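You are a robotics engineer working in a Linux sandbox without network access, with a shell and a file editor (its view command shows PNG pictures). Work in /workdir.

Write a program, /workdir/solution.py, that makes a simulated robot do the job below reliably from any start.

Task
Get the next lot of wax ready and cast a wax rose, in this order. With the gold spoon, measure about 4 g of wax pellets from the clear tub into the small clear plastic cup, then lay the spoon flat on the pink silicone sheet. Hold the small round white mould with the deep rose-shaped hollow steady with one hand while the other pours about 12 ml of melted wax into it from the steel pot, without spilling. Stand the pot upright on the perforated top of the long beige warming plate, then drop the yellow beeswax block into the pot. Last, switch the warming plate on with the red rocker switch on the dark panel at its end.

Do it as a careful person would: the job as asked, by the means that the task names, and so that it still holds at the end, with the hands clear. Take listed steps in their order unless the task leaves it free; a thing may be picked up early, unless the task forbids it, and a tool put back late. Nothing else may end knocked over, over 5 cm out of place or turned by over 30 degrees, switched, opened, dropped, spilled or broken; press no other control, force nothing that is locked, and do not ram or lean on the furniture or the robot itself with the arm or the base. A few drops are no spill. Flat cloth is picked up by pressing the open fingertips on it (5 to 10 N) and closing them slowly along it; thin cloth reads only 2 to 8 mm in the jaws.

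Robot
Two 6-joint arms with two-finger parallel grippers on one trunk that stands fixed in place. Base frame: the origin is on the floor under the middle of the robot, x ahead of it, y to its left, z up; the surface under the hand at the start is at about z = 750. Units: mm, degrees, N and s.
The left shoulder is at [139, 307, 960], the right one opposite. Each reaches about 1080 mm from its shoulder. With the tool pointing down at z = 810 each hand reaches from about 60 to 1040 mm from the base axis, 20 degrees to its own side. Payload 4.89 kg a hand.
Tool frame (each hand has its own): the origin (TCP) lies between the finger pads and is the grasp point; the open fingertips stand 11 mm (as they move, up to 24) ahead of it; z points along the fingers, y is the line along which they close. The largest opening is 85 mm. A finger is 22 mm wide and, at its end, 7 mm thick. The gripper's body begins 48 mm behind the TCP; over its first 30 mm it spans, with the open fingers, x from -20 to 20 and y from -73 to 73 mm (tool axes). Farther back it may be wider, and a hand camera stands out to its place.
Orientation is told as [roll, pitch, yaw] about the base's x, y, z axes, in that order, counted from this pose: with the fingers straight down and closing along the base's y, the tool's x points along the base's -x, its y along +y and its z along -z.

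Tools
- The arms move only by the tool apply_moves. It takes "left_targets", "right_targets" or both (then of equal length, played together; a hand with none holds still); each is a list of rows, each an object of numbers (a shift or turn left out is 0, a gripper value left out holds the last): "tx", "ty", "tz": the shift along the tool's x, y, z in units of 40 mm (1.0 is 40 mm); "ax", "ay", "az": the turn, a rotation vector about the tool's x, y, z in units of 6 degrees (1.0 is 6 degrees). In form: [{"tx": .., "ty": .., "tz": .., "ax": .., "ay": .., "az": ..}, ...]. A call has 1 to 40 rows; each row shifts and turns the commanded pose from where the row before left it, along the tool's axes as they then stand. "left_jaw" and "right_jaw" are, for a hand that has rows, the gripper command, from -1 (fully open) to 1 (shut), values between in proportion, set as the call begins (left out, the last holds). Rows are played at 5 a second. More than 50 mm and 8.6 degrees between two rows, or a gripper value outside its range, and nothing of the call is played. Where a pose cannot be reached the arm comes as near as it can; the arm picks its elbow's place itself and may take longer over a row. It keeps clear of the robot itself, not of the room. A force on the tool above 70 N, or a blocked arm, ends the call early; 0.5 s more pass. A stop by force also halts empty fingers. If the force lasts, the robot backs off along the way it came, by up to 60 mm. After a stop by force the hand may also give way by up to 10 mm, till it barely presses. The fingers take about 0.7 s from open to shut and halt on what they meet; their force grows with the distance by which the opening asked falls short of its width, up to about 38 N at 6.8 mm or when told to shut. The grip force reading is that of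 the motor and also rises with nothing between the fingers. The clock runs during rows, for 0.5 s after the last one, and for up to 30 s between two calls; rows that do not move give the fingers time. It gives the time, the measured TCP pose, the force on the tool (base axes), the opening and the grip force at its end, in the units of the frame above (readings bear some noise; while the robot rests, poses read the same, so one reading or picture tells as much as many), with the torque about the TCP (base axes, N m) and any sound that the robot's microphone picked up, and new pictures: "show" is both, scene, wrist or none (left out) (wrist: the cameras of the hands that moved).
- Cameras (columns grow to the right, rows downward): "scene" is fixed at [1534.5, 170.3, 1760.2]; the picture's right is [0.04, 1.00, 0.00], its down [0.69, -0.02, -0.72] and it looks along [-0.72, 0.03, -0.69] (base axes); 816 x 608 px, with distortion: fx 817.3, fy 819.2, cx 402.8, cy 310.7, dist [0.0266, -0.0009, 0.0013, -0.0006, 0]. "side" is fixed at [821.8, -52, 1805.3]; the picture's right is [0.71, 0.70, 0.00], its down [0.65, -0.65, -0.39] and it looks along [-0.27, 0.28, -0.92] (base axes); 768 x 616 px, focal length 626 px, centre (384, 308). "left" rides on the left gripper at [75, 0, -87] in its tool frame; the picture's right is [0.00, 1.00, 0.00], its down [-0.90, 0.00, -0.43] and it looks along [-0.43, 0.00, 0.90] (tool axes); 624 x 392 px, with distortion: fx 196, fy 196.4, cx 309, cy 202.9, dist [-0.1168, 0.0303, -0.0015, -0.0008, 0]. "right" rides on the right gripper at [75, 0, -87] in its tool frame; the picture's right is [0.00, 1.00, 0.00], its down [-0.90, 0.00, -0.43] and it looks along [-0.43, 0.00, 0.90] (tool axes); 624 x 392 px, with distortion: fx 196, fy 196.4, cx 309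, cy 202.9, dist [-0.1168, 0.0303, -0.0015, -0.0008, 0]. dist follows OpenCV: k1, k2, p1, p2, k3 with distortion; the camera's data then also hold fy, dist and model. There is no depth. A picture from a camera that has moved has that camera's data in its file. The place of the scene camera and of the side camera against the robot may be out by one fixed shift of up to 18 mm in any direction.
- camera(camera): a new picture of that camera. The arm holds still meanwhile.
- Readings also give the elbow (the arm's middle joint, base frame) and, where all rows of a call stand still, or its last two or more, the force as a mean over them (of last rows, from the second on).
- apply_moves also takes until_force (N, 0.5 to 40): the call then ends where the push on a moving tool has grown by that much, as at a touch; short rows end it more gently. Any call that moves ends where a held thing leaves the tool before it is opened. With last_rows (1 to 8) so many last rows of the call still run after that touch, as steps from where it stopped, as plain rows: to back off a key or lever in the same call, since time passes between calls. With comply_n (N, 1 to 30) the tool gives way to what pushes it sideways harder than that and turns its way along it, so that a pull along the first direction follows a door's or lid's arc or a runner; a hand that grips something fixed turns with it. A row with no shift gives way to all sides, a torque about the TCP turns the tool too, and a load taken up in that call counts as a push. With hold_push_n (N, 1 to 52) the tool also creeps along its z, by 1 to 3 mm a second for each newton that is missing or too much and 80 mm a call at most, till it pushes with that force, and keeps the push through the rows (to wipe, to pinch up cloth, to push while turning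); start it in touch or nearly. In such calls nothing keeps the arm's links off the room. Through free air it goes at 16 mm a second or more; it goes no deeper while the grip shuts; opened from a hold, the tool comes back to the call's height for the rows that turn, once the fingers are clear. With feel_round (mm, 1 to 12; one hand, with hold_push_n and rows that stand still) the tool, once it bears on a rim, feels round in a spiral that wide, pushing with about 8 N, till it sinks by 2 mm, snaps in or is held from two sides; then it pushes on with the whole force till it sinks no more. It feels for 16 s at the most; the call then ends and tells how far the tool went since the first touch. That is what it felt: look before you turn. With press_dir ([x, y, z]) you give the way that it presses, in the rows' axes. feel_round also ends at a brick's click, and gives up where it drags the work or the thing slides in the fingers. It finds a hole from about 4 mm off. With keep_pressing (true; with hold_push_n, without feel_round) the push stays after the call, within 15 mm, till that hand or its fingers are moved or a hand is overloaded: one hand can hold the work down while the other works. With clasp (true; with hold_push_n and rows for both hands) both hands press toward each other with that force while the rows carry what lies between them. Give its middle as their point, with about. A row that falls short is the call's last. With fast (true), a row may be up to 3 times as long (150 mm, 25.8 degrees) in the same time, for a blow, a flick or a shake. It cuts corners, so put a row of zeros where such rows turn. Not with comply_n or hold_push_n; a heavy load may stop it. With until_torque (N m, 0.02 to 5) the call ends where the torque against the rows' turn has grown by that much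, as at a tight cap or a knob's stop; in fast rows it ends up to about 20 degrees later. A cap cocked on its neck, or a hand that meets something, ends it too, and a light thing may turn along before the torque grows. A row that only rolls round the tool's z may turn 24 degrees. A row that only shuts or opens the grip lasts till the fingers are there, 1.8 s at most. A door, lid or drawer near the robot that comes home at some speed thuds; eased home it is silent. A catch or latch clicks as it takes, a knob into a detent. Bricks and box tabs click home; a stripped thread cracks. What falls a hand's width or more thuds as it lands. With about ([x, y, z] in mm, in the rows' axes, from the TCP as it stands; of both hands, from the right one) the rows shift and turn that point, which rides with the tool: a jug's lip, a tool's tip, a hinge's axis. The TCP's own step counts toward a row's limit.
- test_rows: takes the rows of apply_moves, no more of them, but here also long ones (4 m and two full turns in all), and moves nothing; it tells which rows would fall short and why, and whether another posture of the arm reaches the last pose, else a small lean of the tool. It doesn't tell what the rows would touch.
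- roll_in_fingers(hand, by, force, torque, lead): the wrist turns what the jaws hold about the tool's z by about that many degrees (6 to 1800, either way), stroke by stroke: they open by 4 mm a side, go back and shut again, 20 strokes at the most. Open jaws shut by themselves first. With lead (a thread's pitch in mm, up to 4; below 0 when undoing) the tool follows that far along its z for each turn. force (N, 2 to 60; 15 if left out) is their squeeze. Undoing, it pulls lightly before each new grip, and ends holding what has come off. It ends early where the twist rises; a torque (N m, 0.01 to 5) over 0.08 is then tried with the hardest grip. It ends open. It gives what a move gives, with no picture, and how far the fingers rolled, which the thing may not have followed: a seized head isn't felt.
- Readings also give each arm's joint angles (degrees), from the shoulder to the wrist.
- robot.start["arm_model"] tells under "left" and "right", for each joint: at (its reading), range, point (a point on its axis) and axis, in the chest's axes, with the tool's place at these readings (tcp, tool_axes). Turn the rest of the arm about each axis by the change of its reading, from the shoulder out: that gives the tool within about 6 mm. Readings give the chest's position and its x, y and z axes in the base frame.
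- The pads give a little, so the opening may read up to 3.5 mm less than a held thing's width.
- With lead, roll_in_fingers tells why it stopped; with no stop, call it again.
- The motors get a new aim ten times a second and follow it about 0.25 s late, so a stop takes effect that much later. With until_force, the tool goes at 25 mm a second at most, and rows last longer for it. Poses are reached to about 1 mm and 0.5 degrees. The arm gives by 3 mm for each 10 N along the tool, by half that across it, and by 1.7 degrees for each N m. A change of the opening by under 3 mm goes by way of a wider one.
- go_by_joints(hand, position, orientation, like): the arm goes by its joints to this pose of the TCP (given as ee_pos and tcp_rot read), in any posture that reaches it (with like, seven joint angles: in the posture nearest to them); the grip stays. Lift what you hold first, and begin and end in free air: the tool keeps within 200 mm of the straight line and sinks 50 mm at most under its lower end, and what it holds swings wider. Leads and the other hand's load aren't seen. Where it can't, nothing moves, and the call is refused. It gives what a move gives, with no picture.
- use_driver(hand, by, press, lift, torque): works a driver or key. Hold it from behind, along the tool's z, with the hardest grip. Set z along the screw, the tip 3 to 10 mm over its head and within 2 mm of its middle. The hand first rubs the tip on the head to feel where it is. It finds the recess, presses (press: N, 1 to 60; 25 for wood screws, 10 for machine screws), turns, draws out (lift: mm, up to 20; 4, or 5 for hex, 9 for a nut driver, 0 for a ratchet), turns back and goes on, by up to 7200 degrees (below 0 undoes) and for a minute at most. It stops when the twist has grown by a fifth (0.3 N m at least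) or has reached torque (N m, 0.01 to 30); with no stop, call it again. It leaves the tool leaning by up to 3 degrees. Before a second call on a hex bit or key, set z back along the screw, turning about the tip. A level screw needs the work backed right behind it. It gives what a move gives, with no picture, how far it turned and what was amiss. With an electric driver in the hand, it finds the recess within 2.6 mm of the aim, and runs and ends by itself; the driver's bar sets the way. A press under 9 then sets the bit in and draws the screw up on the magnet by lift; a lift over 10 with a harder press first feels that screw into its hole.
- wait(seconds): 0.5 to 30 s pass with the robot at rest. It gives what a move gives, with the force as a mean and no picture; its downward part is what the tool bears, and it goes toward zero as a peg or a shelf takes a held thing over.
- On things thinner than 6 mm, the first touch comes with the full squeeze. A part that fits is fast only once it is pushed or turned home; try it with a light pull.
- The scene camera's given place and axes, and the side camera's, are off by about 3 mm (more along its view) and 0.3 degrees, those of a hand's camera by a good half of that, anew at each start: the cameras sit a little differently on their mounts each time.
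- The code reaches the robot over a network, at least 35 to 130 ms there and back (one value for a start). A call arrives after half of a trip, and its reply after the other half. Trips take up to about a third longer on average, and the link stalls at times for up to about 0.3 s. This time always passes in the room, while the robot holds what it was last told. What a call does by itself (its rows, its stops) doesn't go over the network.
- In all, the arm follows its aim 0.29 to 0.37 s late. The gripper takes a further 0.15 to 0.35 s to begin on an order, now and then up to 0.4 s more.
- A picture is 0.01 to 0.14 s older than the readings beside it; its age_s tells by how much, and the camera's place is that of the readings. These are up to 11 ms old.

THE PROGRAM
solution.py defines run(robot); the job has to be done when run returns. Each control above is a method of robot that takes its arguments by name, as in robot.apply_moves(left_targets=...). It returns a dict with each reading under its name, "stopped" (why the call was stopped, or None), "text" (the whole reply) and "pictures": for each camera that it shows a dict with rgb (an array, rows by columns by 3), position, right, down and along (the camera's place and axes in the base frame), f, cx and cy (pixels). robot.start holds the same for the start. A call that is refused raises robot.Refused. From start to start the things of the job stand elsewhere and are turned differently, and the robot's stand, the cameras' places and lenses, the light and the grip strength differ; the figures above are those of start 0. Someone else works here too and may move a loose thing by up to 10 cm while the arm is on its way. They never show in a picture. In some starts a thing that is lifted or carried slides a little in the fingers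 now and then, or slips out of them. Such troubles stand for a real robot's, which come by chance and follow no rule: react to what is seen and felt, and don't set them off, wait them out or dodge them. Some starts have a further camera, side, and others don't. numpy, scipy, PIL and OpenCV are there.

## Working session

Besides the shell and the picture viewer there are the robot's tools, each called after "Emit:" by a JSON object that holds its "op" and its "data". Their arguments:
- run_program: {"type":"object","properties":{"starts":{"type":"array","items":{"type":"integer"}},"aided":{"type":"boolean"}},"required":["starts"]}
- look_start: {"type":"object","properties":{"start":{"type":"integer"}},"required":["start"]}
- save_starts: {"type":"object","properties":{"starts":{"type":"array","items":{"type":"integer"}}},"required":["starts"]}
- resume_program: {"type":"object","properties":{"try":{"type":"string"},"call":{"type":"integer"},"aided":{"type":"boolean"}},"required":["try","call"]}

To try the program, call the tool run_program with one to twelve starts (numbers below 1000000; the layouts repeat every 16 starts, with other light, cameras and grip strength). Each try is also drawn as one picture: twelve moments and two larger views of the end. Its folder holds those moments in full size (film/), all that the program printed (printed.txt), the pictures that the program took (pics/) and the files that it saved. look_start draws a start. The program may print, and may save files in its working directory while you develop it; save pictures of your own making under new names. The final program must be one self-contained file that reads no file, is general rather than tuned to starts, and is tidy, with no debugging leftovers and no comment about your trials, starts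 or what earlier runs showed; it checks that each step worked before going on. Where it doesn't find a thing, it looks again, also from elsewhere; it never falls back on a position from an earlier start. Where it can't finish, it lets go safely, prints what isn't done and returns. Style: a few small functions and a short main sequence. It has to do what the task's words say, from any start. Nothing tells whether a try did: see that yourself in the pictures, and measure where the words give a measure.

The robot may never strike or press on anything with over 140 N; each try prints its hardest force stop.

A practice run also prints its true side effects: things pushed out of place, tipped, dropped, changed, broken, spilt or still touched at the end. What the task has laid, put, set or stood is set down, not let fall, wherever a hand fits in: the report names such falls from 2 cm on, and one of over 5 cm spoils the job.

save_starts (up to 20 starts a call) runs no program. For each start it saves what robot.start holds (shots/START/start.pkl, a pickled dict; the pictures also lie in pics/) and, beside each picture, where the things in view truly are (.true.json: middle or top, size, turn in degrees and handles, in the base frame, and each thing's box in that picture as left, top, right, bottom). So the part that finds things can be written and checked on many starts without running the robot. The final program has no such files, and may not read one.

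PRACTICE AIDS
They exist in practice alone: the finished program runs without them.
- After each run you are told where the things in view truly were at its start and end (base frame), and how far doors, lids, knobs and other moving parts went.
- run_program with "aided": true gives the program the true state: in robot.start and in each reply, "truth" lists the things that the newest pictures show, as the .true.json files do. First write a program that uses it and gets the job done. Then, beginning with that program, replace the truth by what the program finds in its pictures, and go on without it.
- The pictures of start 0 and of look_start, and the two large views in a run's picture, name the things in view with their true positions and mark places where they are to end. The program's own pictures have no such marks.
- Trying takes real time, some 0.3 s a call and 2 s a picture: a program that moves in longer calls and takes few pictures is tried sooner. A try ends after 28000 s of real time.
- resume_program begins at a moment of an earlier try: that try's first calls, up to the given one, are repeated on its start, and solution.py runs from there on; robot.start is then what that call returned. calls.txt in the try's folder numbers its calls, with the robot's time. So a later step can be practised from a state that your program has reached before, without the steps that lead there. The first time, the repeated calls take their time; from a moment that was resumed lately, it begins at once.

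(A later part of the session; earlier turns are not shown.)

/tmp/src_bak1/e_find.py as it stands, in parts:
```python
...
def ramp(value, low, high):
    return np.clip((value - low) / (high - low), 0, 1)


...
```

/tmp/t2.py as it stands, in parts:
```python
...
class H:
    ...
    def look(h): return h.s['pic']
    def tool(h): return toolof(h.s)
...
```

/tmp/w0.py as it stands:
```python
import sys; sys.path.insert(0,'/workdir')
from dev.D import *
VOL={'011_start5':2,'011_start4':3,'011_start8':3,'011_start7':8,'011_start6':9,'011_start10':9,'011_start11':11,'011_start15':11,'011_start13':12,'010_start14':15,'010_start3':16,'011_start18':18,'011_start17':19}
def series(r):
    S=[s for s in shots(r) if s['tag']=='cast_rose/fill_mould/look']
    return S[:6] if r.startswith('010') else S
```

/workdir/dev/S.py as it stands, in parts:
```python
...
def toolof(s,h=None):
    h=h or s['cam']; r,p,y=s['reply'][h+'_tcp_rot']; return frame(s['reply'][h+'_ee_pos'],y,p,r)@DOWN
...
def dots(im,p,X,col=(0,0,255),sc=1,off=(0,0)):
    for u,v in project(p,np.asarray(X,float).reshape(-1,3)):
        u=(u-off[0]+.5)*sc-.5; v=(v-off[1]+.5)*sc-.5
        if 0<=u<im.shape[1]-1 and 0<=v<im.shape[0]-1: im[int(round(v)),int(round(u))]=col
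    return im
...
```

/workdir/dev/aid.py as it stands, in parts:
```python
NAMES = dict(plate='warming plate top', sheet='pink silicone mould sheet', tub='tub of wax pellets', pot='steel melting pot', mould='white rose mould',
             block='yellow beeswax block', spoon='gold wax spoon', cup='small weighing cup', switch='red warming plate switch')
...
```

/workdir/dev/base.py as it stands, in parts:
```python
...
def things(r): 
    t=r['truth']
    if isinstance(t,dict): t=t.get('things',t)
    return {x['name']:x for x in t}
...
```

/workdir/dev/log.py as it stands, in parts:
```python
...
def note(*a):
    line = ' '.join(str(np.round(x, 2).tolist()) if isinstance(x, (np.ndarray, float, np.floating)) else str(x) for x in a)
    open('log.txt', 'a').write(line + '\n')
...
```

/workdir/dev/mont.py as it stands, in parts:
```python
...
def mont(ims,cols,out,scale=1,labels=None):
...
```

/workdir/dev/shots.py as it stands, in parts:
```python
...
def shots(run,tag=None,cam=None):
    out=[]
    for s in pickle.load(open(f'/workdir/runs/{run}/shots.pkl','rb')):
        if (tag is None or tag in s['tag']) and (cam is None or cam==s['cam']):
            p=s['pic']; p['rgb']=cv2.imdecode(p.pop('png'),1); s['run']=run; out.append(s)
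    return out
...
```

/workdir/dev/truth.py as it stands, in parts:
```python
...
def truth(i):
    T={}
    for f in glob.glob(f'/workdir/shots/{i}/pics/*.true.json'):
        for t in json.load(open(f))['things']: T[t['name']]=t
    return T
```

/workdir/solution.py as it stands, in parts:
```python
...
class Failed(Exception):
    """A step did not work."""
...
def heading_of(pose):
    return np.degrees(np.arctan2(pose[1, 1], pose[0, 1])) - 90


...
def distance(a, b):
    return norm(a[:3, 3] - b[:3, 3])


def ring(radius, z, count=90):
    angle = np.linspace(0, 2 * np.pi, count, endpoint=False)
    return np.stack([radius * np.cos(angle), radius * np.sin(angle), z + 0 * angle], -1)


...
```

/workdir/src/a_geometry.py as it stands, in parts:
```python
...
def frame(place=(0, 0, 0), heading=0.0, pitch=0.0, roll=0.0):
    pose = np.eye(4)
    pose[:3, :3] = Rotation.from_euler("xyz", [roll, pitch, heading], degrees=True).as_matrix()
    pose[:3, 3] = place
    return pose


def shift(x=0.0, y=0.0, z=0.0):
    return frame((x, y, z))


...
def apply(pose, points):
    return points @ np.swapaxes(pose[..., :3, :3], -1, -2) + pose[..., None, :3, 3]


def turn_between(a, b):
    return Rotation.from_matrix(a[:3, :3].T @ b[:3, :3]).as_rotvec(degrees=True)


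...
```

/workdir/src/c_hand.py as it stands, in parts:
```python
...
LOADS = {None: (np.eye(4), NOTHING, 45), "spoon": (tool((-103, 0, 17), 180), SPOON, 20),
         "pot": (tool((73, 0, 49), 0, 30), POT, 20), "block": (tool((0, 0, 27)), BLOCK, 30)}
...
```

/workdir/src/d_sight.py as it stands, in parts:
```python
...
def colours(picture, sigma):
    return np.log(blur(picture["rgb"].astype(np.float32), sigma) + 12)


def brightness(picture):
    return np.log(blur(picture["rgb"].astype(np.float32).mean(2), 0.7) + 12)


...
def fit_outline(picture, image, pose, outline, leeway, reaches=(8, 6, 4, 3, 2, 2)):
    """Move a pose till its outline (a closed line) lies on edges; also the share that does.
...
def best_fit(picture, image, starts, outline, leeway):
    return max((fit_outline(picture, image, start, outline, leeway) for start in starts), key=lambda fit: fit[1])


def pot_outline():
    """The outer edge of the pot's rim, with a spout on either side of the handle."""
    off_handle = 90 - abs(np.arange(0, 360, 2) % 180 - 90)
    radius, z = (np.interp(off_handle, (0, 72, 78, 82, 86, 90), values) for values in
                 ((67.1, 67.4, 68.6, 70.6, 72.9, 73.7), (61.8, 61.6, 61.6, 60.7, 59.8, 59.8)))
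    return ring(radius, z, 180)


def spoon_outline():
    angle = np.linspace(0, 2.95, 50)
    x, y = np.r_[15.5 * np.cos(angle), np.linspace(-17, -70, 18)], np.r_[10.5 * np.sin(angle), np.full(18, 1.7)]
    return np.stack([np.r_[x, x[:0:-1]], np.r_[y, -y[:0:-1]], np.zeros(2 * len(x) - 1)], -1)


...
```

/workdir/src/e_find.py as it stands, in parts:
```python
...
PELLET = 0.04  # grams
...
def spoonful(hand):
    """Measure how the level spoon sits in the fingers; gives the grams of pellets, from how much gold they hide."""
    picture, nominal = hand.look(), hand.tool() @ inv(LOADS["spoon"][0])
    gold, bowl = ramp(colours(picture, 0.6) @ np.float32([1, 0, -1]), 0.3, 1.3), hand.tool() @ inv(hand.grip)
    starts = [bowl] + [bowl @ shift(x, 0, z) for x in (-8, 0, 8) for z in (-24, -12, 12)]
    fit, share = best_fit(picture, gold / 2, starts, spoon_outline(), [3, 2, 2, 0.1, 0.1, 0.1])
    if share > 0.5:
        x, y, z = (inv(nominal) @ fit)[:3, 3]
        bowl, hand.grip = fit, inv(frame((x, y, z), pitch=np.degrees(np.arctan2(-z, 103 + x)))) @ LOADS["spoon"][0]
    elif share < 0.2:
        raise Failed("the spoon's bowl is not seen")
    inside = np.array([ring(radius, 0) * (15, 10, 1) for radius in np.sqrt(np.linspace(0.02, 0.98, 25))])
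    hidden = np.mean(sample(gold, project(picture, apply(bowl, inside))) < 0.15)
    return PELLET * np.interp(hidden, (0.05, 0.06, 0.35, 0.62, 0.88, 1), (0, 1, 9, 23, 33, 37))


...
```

```bash
cd /workdir && cut -c1-220 runs/011_start12/log.txt | sed -n '14,40p'; cat > /tmp/t3.py <<'EOF'
import sys; sys.path.insert(0,'/workdir')
from dev.D import *
ims=[]
for s in shots('011_start12',cam='right'):
    if s['held']!='pot': continue
    p=s['pic']; nominal=toolof(s)@inv(LOADS['pot'][0])@shift(68,0,60); R=[]
    for sag in (-8, 0, 10, 20, 30):
        for droop in (-8, -2, 4, 10, 16):
            F,sh=fit_outline(p,brightness(p),nominal @ frame((0, 0, -sag), pitch=-droop) @ shift(-68, 0, -60),pot_outline(),[3,2,3,1,3,1]); R.append((round(sh,2),sag,droop,(inv(nominal)@F@shift(68,0,60))[:3,3].round(),turn_between(nominal,F).round(),F))
    R.sort(key=lambda r:-r[0]); print(s['tag'],s['t'],[r[:5] for r in R[:3]]); t=s['truth'][NAMES['pot']]; print(t)
    ims.append(dots(bgr(s).copy(),p,apply(R[0][5],pot_outline())))
mont(ims,2,'/tmp/a.png')
EOF
python /tmp/t3.py; ls runs/011_start12
```

```text
14 28.1 cast_rose/take_pot/pick_up/approach/locate/look r 1 [558.0, -72.1, 859.1] [-0.1, 30.2, -21.1] F [-0.2, 1.0, 0.2] w 52.2 0.0 
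15 29.7 cast_rose/take_pot/pick_up r 4 [536.4, -63.3, 821.4] [0.0, 29.8, -21.0] F [-0.4, -0.6, -0.3] w 52.2 0.0 
16 31.6 cast_rose/take_pot/pick_up r 3 [524.9, -58.8, 799.2] [0.0, 29.8, -21.0] F [-0.6, 0.0, -0.5] w 52.2 0.0 
17 34.0 cast_rose/take_pot/pick_up r 6 [525.0, -58.8, 799.1] [0.1, 29.8, -21.0] F [-0.3, -0.6, 0.0] w 36.6 22.6 
18 35.8 cast_rose/take_pot/pick_up r 5 [525.8, -58.8, 843.9] [-0.2, 29.8, -21.1] F [0.1, -0.1, -1.6] w 36.6 22.9 
19 36.8 cast_rose/take_pot/check_pot_grip/check_pot_grip/look r 1 [525.8, -58.8, 843.9] [-0.2, 29.8, -21.1] F [-0.4, -0.1, -2.1] w 36.6 22.2 
POTGRIP 0.81 [0.18, -0.93, 63.09] [-0.13, -3.0, -0.1]
20 38.1 cast_rose/take_pot r 2 [527.5, -59.7, 837.7] [0.1, 33.0, -20.9] F [0.1, -0.3, -1.4] w 36.6 22.3 
21 45.5 cast_rose/hold_mould/travel r 30 [396.1, -456.9, 838.0] [0.1, 33.2, -59.7] F [-0.4, -0.7, -0.2] w 35.3 22.5 
22 51.4 cast_rose/hold_mould/travel l 25 [517.0, -285.9, 851.0] [0.5, 62.3, 45.4] F [0.2, -0.4, -0.4] w 85.1 0.1 
23 52.4 cast_rose/hold_mould/locate/look l 1 [517.4, -285.7, 851.2] [0.3, 62.3, 45.2] F [0.1, 0.2, 0.2] w 85.1 0.0 
24 54.0 cast_rose/hold_mould l 4 [511.5, -290.7, 804.4] [-0.1, 62.1, 44.8] F [0.1, -0.1, -0.4] w 85.1 0.1 
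25 57.1 cast_rose/hold_mould l 6 [476.2, -325.4, 775.4] [-0.3, 62.0, 44.6] F [0.1, -0.2, -0.2] w 85.1 0.0 
26 60.0 cast_rose/hold_mould l 7 [476.2, -325.5, 775.6] [-0.4, 62.0, 44.5] F [-1.2, 0.1, -0.3] w 65.0 13.5 
PLAN 30 1
27 61.0 cast_rose/fill_mould/look l 1 [476.2, -325.5, 775.6] [-0.4, 62.0, 44.5] F [-0.4, -0.2, 0.3] w 65.0 13.7 
28 62.0 cast_rose/fill_mould/pour_once/check_pot_grip/check_pot_grip/look r 1 [396.0, -456.7, 837.6] [0.1, 33.2, -59.7] F [0.1, -0.9, -0.7] w 35.3 22.6 
POTGRIP 0.28 [0.18, -0.93, 63.09] [-0.13, -3.0, -0.1]
29 65.3 cast_rose/fill_mould/pour_once r 16 [421.5, -442.0, 846.8] [-31.4, 29.0, -76.2] F [-0.1, 1.1, -0.8] w 0.1 18.8 ['stopped in row 13 (right hand): the held thing left the tool; the commanded pose is now the measure
Traceback (most recent call last):
  File "solution.py", line 710, in run
    try: real_run(PROXY)
         ~~~~~~~~^^^^^^^
  File "solution.py", line 760, in real_run
    if POUR: cast_rose(job)
             ~~~~~~~~~^^^^^
  File "solution.py", line 612, in cast_rose
cast_rose/take_pot/check_pot_grip/check_pot_grip/look 36.8 [(np.float64(0.95), 20, -8, array([ 0., -1.,  5.]), array([-0., -3., -0.])), (np.float64(0.94), 10, -8, array([ 0., -1.,  5.]), array([-0., -3., -0.])), (np.float64(0.94), 10, -2, array([ 0., -1.,  5.]), array([-0., -3., -0.]))]
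{'name': 'steel melting pot', 'centre': [496.0, -48.0, 831.0], 'size': [307.0, 148.0, 76.0], 'yaw': -21.0, 'tilt': 4, 'foot_top_z': [782.0, 880.0], 'handles': [[587.0, -82.0, 869.0]]}
cast_rose/fill_mould/pour_once/check_pot_grip/check_pot_grip/look 62.0 [(np.float64(0.61), 30, 10, array([ -8.,   1., -27.]), array([-1., -5.,  0.])), (np.float64(0.6), 30, 4, array([ -8.,   0., -28.]), array([-0., -5.,  0.])), (np.float64(0.54), 20, 4, array([ -7.,   1., -27.]), array([-1., -5., -0.]))]
{'name': 'steel melting pot', 'centre': [374.0, -419.0, 794.0], 'size': [307.0, 148.0, 76.0], 'yaw': -59.0, 'tilt': 4, 'foot_top_z': [743.0, 845.0], 'handles': [[424.0, -503.0, 832.0]]}
calls.txt
film
film.png
log.txt
pics
printed.txt
shots.pkl
solution.py
```

View /tmp/a.png

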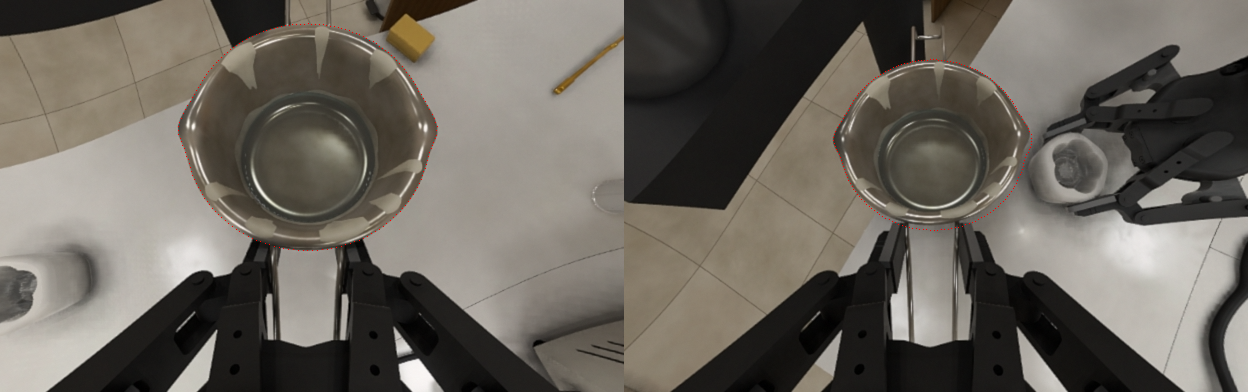

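```bash
cd /workdir && sed -i 's/for sag in (-8, 0, 10, 20, 30):/for sag in (-8, 0, 10, 20, 30, 40, 50):/' /tmp/t3.py && python /tmp/t3.py | cut -c1-420 | grep -v name; cat >> /tmp/t3.py <<'EOF'
for dx in (0,-10,-20):
  for sag in (25,35,45):
    for droop in (-4,4,12):
        F,sh=fit_outline(p,brightness(p),nominal @ frame((dx, 0, -sag), pitch=-droop) @ shift(-68, 0, -60),pot_outline(),[3,2,3,1,3,1]); print(dx,sag,droop,round(sh,2),(inv(nominal)@F@shift(68,0,60))[:3,3].round(),turn_between(nominal,F).round())
EOF
python /tmp/t3.py | tail -27
```

```text
cast_rose/take_pot/check_pot_grip/check_pot_grip/look 36.8 [(np.float64(0.95), 20, -8, array([ 0., -1.,  5.]), array([-0., -3., -0.])), (np.float64(0.94), 10, -8, array([ 0., -1.,  5.]), array([-0., -3., -0.])), (np.float64(0.94), 10, -2, array([ 0., -1.,  5.]), array([-0., -3., -0.]))]
cast_rose/fill_mould/pour_once/check_pot_grip/check_pot_grip/look 62.0 [(np.float64(0.82), 50, -2, array([-11.,  -1., -29.]), array([ 1., -5.,  1.])), (np.float64(0.74), 40, 10, array([-11.,  -2., -29.]), array([-1., -8.,  0.])), (np.float64(0.74), 50, 4, array([-11.,  -2., -32.]), array([ 0., -5.,  1.]))]
0 25 -4 0.16 [ -1.   7. -28.] [ 1.  8. -0.]
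0 25 4 0.57 [ -7.   1. -28.] [-1. -4.  0.]
0 25 12 0.54 [ -7.   1. -27.] [-1. -5.  0.]
0 35 -4 0.41 [ -3.  -0. -29.] [-1. -2. -1.]
0 35 4 0.62 [ -9.   0. -28.] [-0. -5.  0.]
0 35 12 0.32 [ -1.   0. -37.] [ 0. -2. -0.]
0 45 -4 0.56 [ -8.  -1. -30.] [-0. -4. -0.]
0 45 4 0.69 [-11.  -2. -30.] [ 0. -5.  0.]
0 45 12 0.36 [ -4.  -3. -40.] [-0. -4.  0.]
-10 25 -4 0.22 [-10.   1. -24.] [ 0.  2. -0.]
-10 25 4 0.86 [-11.  -1. -27.] [ 1. -6.  1.]
-10 25 12 0.86 [-11.  -2. -27.] [ 1. -6.  1.]
-10 35 -4 0.85 [-11.  -1. -28.] [ 1. -6.  1.]
-10 35 4 0.86 [-11.  -1. -28.] [ 1. -6.  1.]
-10 35 12 0.86 [-11.  -2. -28.] [ 2. -6.  1.]
-10 45 -4 0.84 [-11.  -1. -28.] [ 1. -6.  1.]
-10 45 4 0.86 [-11.  -2. -28.] [ 1. -6.  1.]
-10 45 12 0.73 [-11.  -2. -30.] [-1. -8.  0.]
-20 25 -4 0.24 [-12.  -2. -22.] [-0.  8. -0.]
-20 25 4 0.34 [-11.  -2. -33.] [-0.  6.  0.]
-20 25 12 0.86 [-11.  -2. -27.] [ 2. -6.  1.]
-20 35 -4 0.36 [-11.  -2. -35.] [-0.  7.  0.]
-20 35 4 0.87 [-11.  -1. -28.] [ 1. -6.  1.]
-20 35 12 0.86 [-11.  -2. -28.] [ 2. -6.  1.]
-20 45 -4 0.83 [-11.  -1. -28.] [ 1. -6.  1.]
-20 45 4 0.86 [-11.  -2. -28.] [ 1. -6.  1.]
-20 45 12 0.86 [-11.  -2. -28.] [ 1. -6.  0.]
```

```bash
cd /workdir && python - <<'EOF'
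p='src/e_find.py'; s=open(p).read()
s=s.replace('''frame((0, 0, -sag), pitch=-droop) @ shift(-68, 0, -60)
              for sag in (-8, 0, 10, 20, 30) for droop in (-8, -2, 4, 10, 16)]''','''frame((-0.4 * sag, 0, -sag), pitch=-droop) @ shift(-68, 0, -60)
              for sag in (-8, 0, 10, 20, 30, 40) for droop in (-8, -2, 4, 10, 16)]''')
a=s.index('    picture, nominal = hand.look(), hand.tool() @ inv(LOADS["spoon"][0])'); b=s.index('    inside = np.array([ring(radius, 0)')
s=s[:a]+'''    picture, nominal = hand.look(), hand.tool() @ inv(LOADS["spoon"][0])
    gold, expected = ramp(colours(picture, 0.6) @ np.float32([1, 0, -1]), 0.3, 1.3), hand.tool() @ inv(hand.grip)
    for slides in ([(0, 0, 0)], itertools.product((-10, 0, 10), (-8, 0, 8), (-24, -12, 0, 12))):
        bowl, share = best_fit(picture, gold / 2, [expected @ shift(*slide) for slide in slides], spoon_outline(), [3, 2, 2, 0.1, 0.1, 0.1])
        if share > 0.3:
            break
    else:
        raise Failed("the spoon's bowl is not seen")
    if share > 0.65:
        x, y, z = (inv(nominal) @ bowl)[:3, 3]
        hand.grip = inv(frame((x, y, z), *np.degrees(np.arctan2((y, -z), 103 + x)))) @ LOADS["spoon"][0]
'''+s[b:]
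open(p,'w').write(s)
EOF
cat > dev/trace.py <<'EOF'

NAMES = dict(plate='warming plate top', sheet='pink silicone mould sheet', tub='tub of wax pellets', pot='steel melting pot', mould='white rose mould',
             block='yellow beeswax block', spoon='gold wax spoon', cup='small weighing cup', switch='red warming plate switch')
def true_pose(name, t):
    if name == 'plate': return frame(t['top'])
    if name == 'switch': return frame(t['handles'][0])
    x, y, z = t['centre']
    if name == 'sheet': return frame((x, y, 758))
    if name == 'pot': return frame((x, y, t['foot_top_z'][0]), t['yaw']) @ shift(-41)
    if name == 'spoon': return frame((x, y, 757), t['yaw'] + 180) @ shift(60)
    return frame((x, y, 750), t['yaw'] if name == 'block' else 0)
def _trace(name, show):
    f = globals()[name]
    def wrapped(*a, **k):
        r = f(*a, **k); note('>>', name, *show(r, *a)); return r
    wrapped.__name__ = name
    globals()[name] = wrapped
def _found(r, name, pic, things):
    if r is None: return [name, 'NONE']
    out = [name, r[:3, 3], round(heading_of(r))]
    if name in things: out += ['moved', float(round(distance(r, things[name])))]
    t = PROXY.truth.get(NAMES[name])
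    if t: out += ['err', (r - true_pose(name, t))[:2, 3]]
    return out
_trace('find_close', _found)
_trace('spoonful', lambda r, h: [float(r / PELLET), 'bowl', (LOADS['spoon'][0] @ inv(h.grip))[:3, 3], 'total', float(PROXY.job.grams)])
_trace('wax_cast', lambda r, h: [float(r), h.things['mould'][:2, 3]])
_trace('pot_sag', lambda r, h: [float(r), turn_between(inv(LOADS['pot'][0]), inv(h.grip))])
_trace('pour_once', lambda r, h, a, s, t: [a, s, float(t)])
_trace('tip_into_cup', lambda r, j: ['grams', float(j.grams)])
_init = Failed.__init__
Failed.__init__ = lambda s, *a: (note('>> FAILED', *a), _init(s, *a))[1]
EOF
cat > mk.sh <<'EOF'
#!/bin/bash
cd /workdir; cat src/*.py > solution.py
if [ "$1" != final ]; then cat dev/log.py dev/trace.py "$@" >> solution.py; fi
python -m py_compile solution.py && wc -l solution.py
EOF
chmod +x mk.sh; ./mk.sh; python /tmp/t2.py 2>&1 | sed -n '7,12p;39,39p'
```

```text
1064 solution.py
010_start0 0(-2) 34(-2) 34(-2) 34(-2) 0(-2) 0(-2) 31(-2) 31(-2) 31(-2) 3(0) 3(1) 24(1) 24(1) 24(1) 3(-1) 3(-1) 23(-1) 25(-1) 26(-1) 25(-1) 25(-1) 23(-1) 15(1) 13(2) 14(0) 14(0) 0(-0) 0.7
010_start1 0(-1) 34(-1) 34(-1) 34(-1) 2(0) 2(0) 31(0) 31(0) 31(0) 0(-0) 0(-0) 30(-0) 31(0) 31(0) 0(0) 0(0) 27(0) 27(0) 26(0) 25(1) 23(2) 22(2) 22(2) 18(2) 19(0) 19(0) 0(0) 0.7
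010_start2 0(-5) 32(-5) 31(-5) 31(-5) 0(-5) 0(-3) 25(-3) 25(-3) 25(-3) 0(-4) 0(-4) 26(-4) 27(-4) 27(-4) 0(-4) 0(-4) 24(-4) 23(-4) 23(-4) 23(-4) 22(-4) 18(-3) 19(-3) 19(-3) 19(-4) 19(-4) 0(-5) 0.8
010_start3 0(-0) 29(-0) 31(-0) 32(-0) 3(-10) 3(-11) 34(-11) 34(-11) 34(-11) 0(-12) 0(-13) 34(-13) 33(-13) 33(-13) 0(-7) 0(-8) 22(-8) 21(-8) 20(-7) 17(-7) 10(-8) 10(-9) 7(-9) 3(-9) 2(-12) 2(-12) 0(-13) 1.6
010_start9 0(-1) 32(-1) 32(-1) 32(-1) 1(-3) 2(-3) 23(-3) 23(-3) 23(-3) 1(-4) 2(-8) 25(-8) 25(-8) 25(-8) 0(-6) 0(-11) 24(-11) 23(-11) 22(-11) 21(-11) 20(-11) 5(-11) 6(-11) 5(-11) 4(-14) 5(-14) 0(-15) 1.5
010_start14 0(-3) 31(-3) 32(-3) 32(-3) 0(-4) 0(-7) 30(-7) 31(-7) 31(-7) 0(-5) 0(-12) 28(-12) 28(-11) 28(-10) 0(-10) 0(-10) 30(-10) 29(-10) 27(-6) 27(-7) 25(-7) 15(-6) 13(-6) 7(-7) 8(-7) 8(-8) 0(-8) 1.7
011_start12 -6* 27*
```

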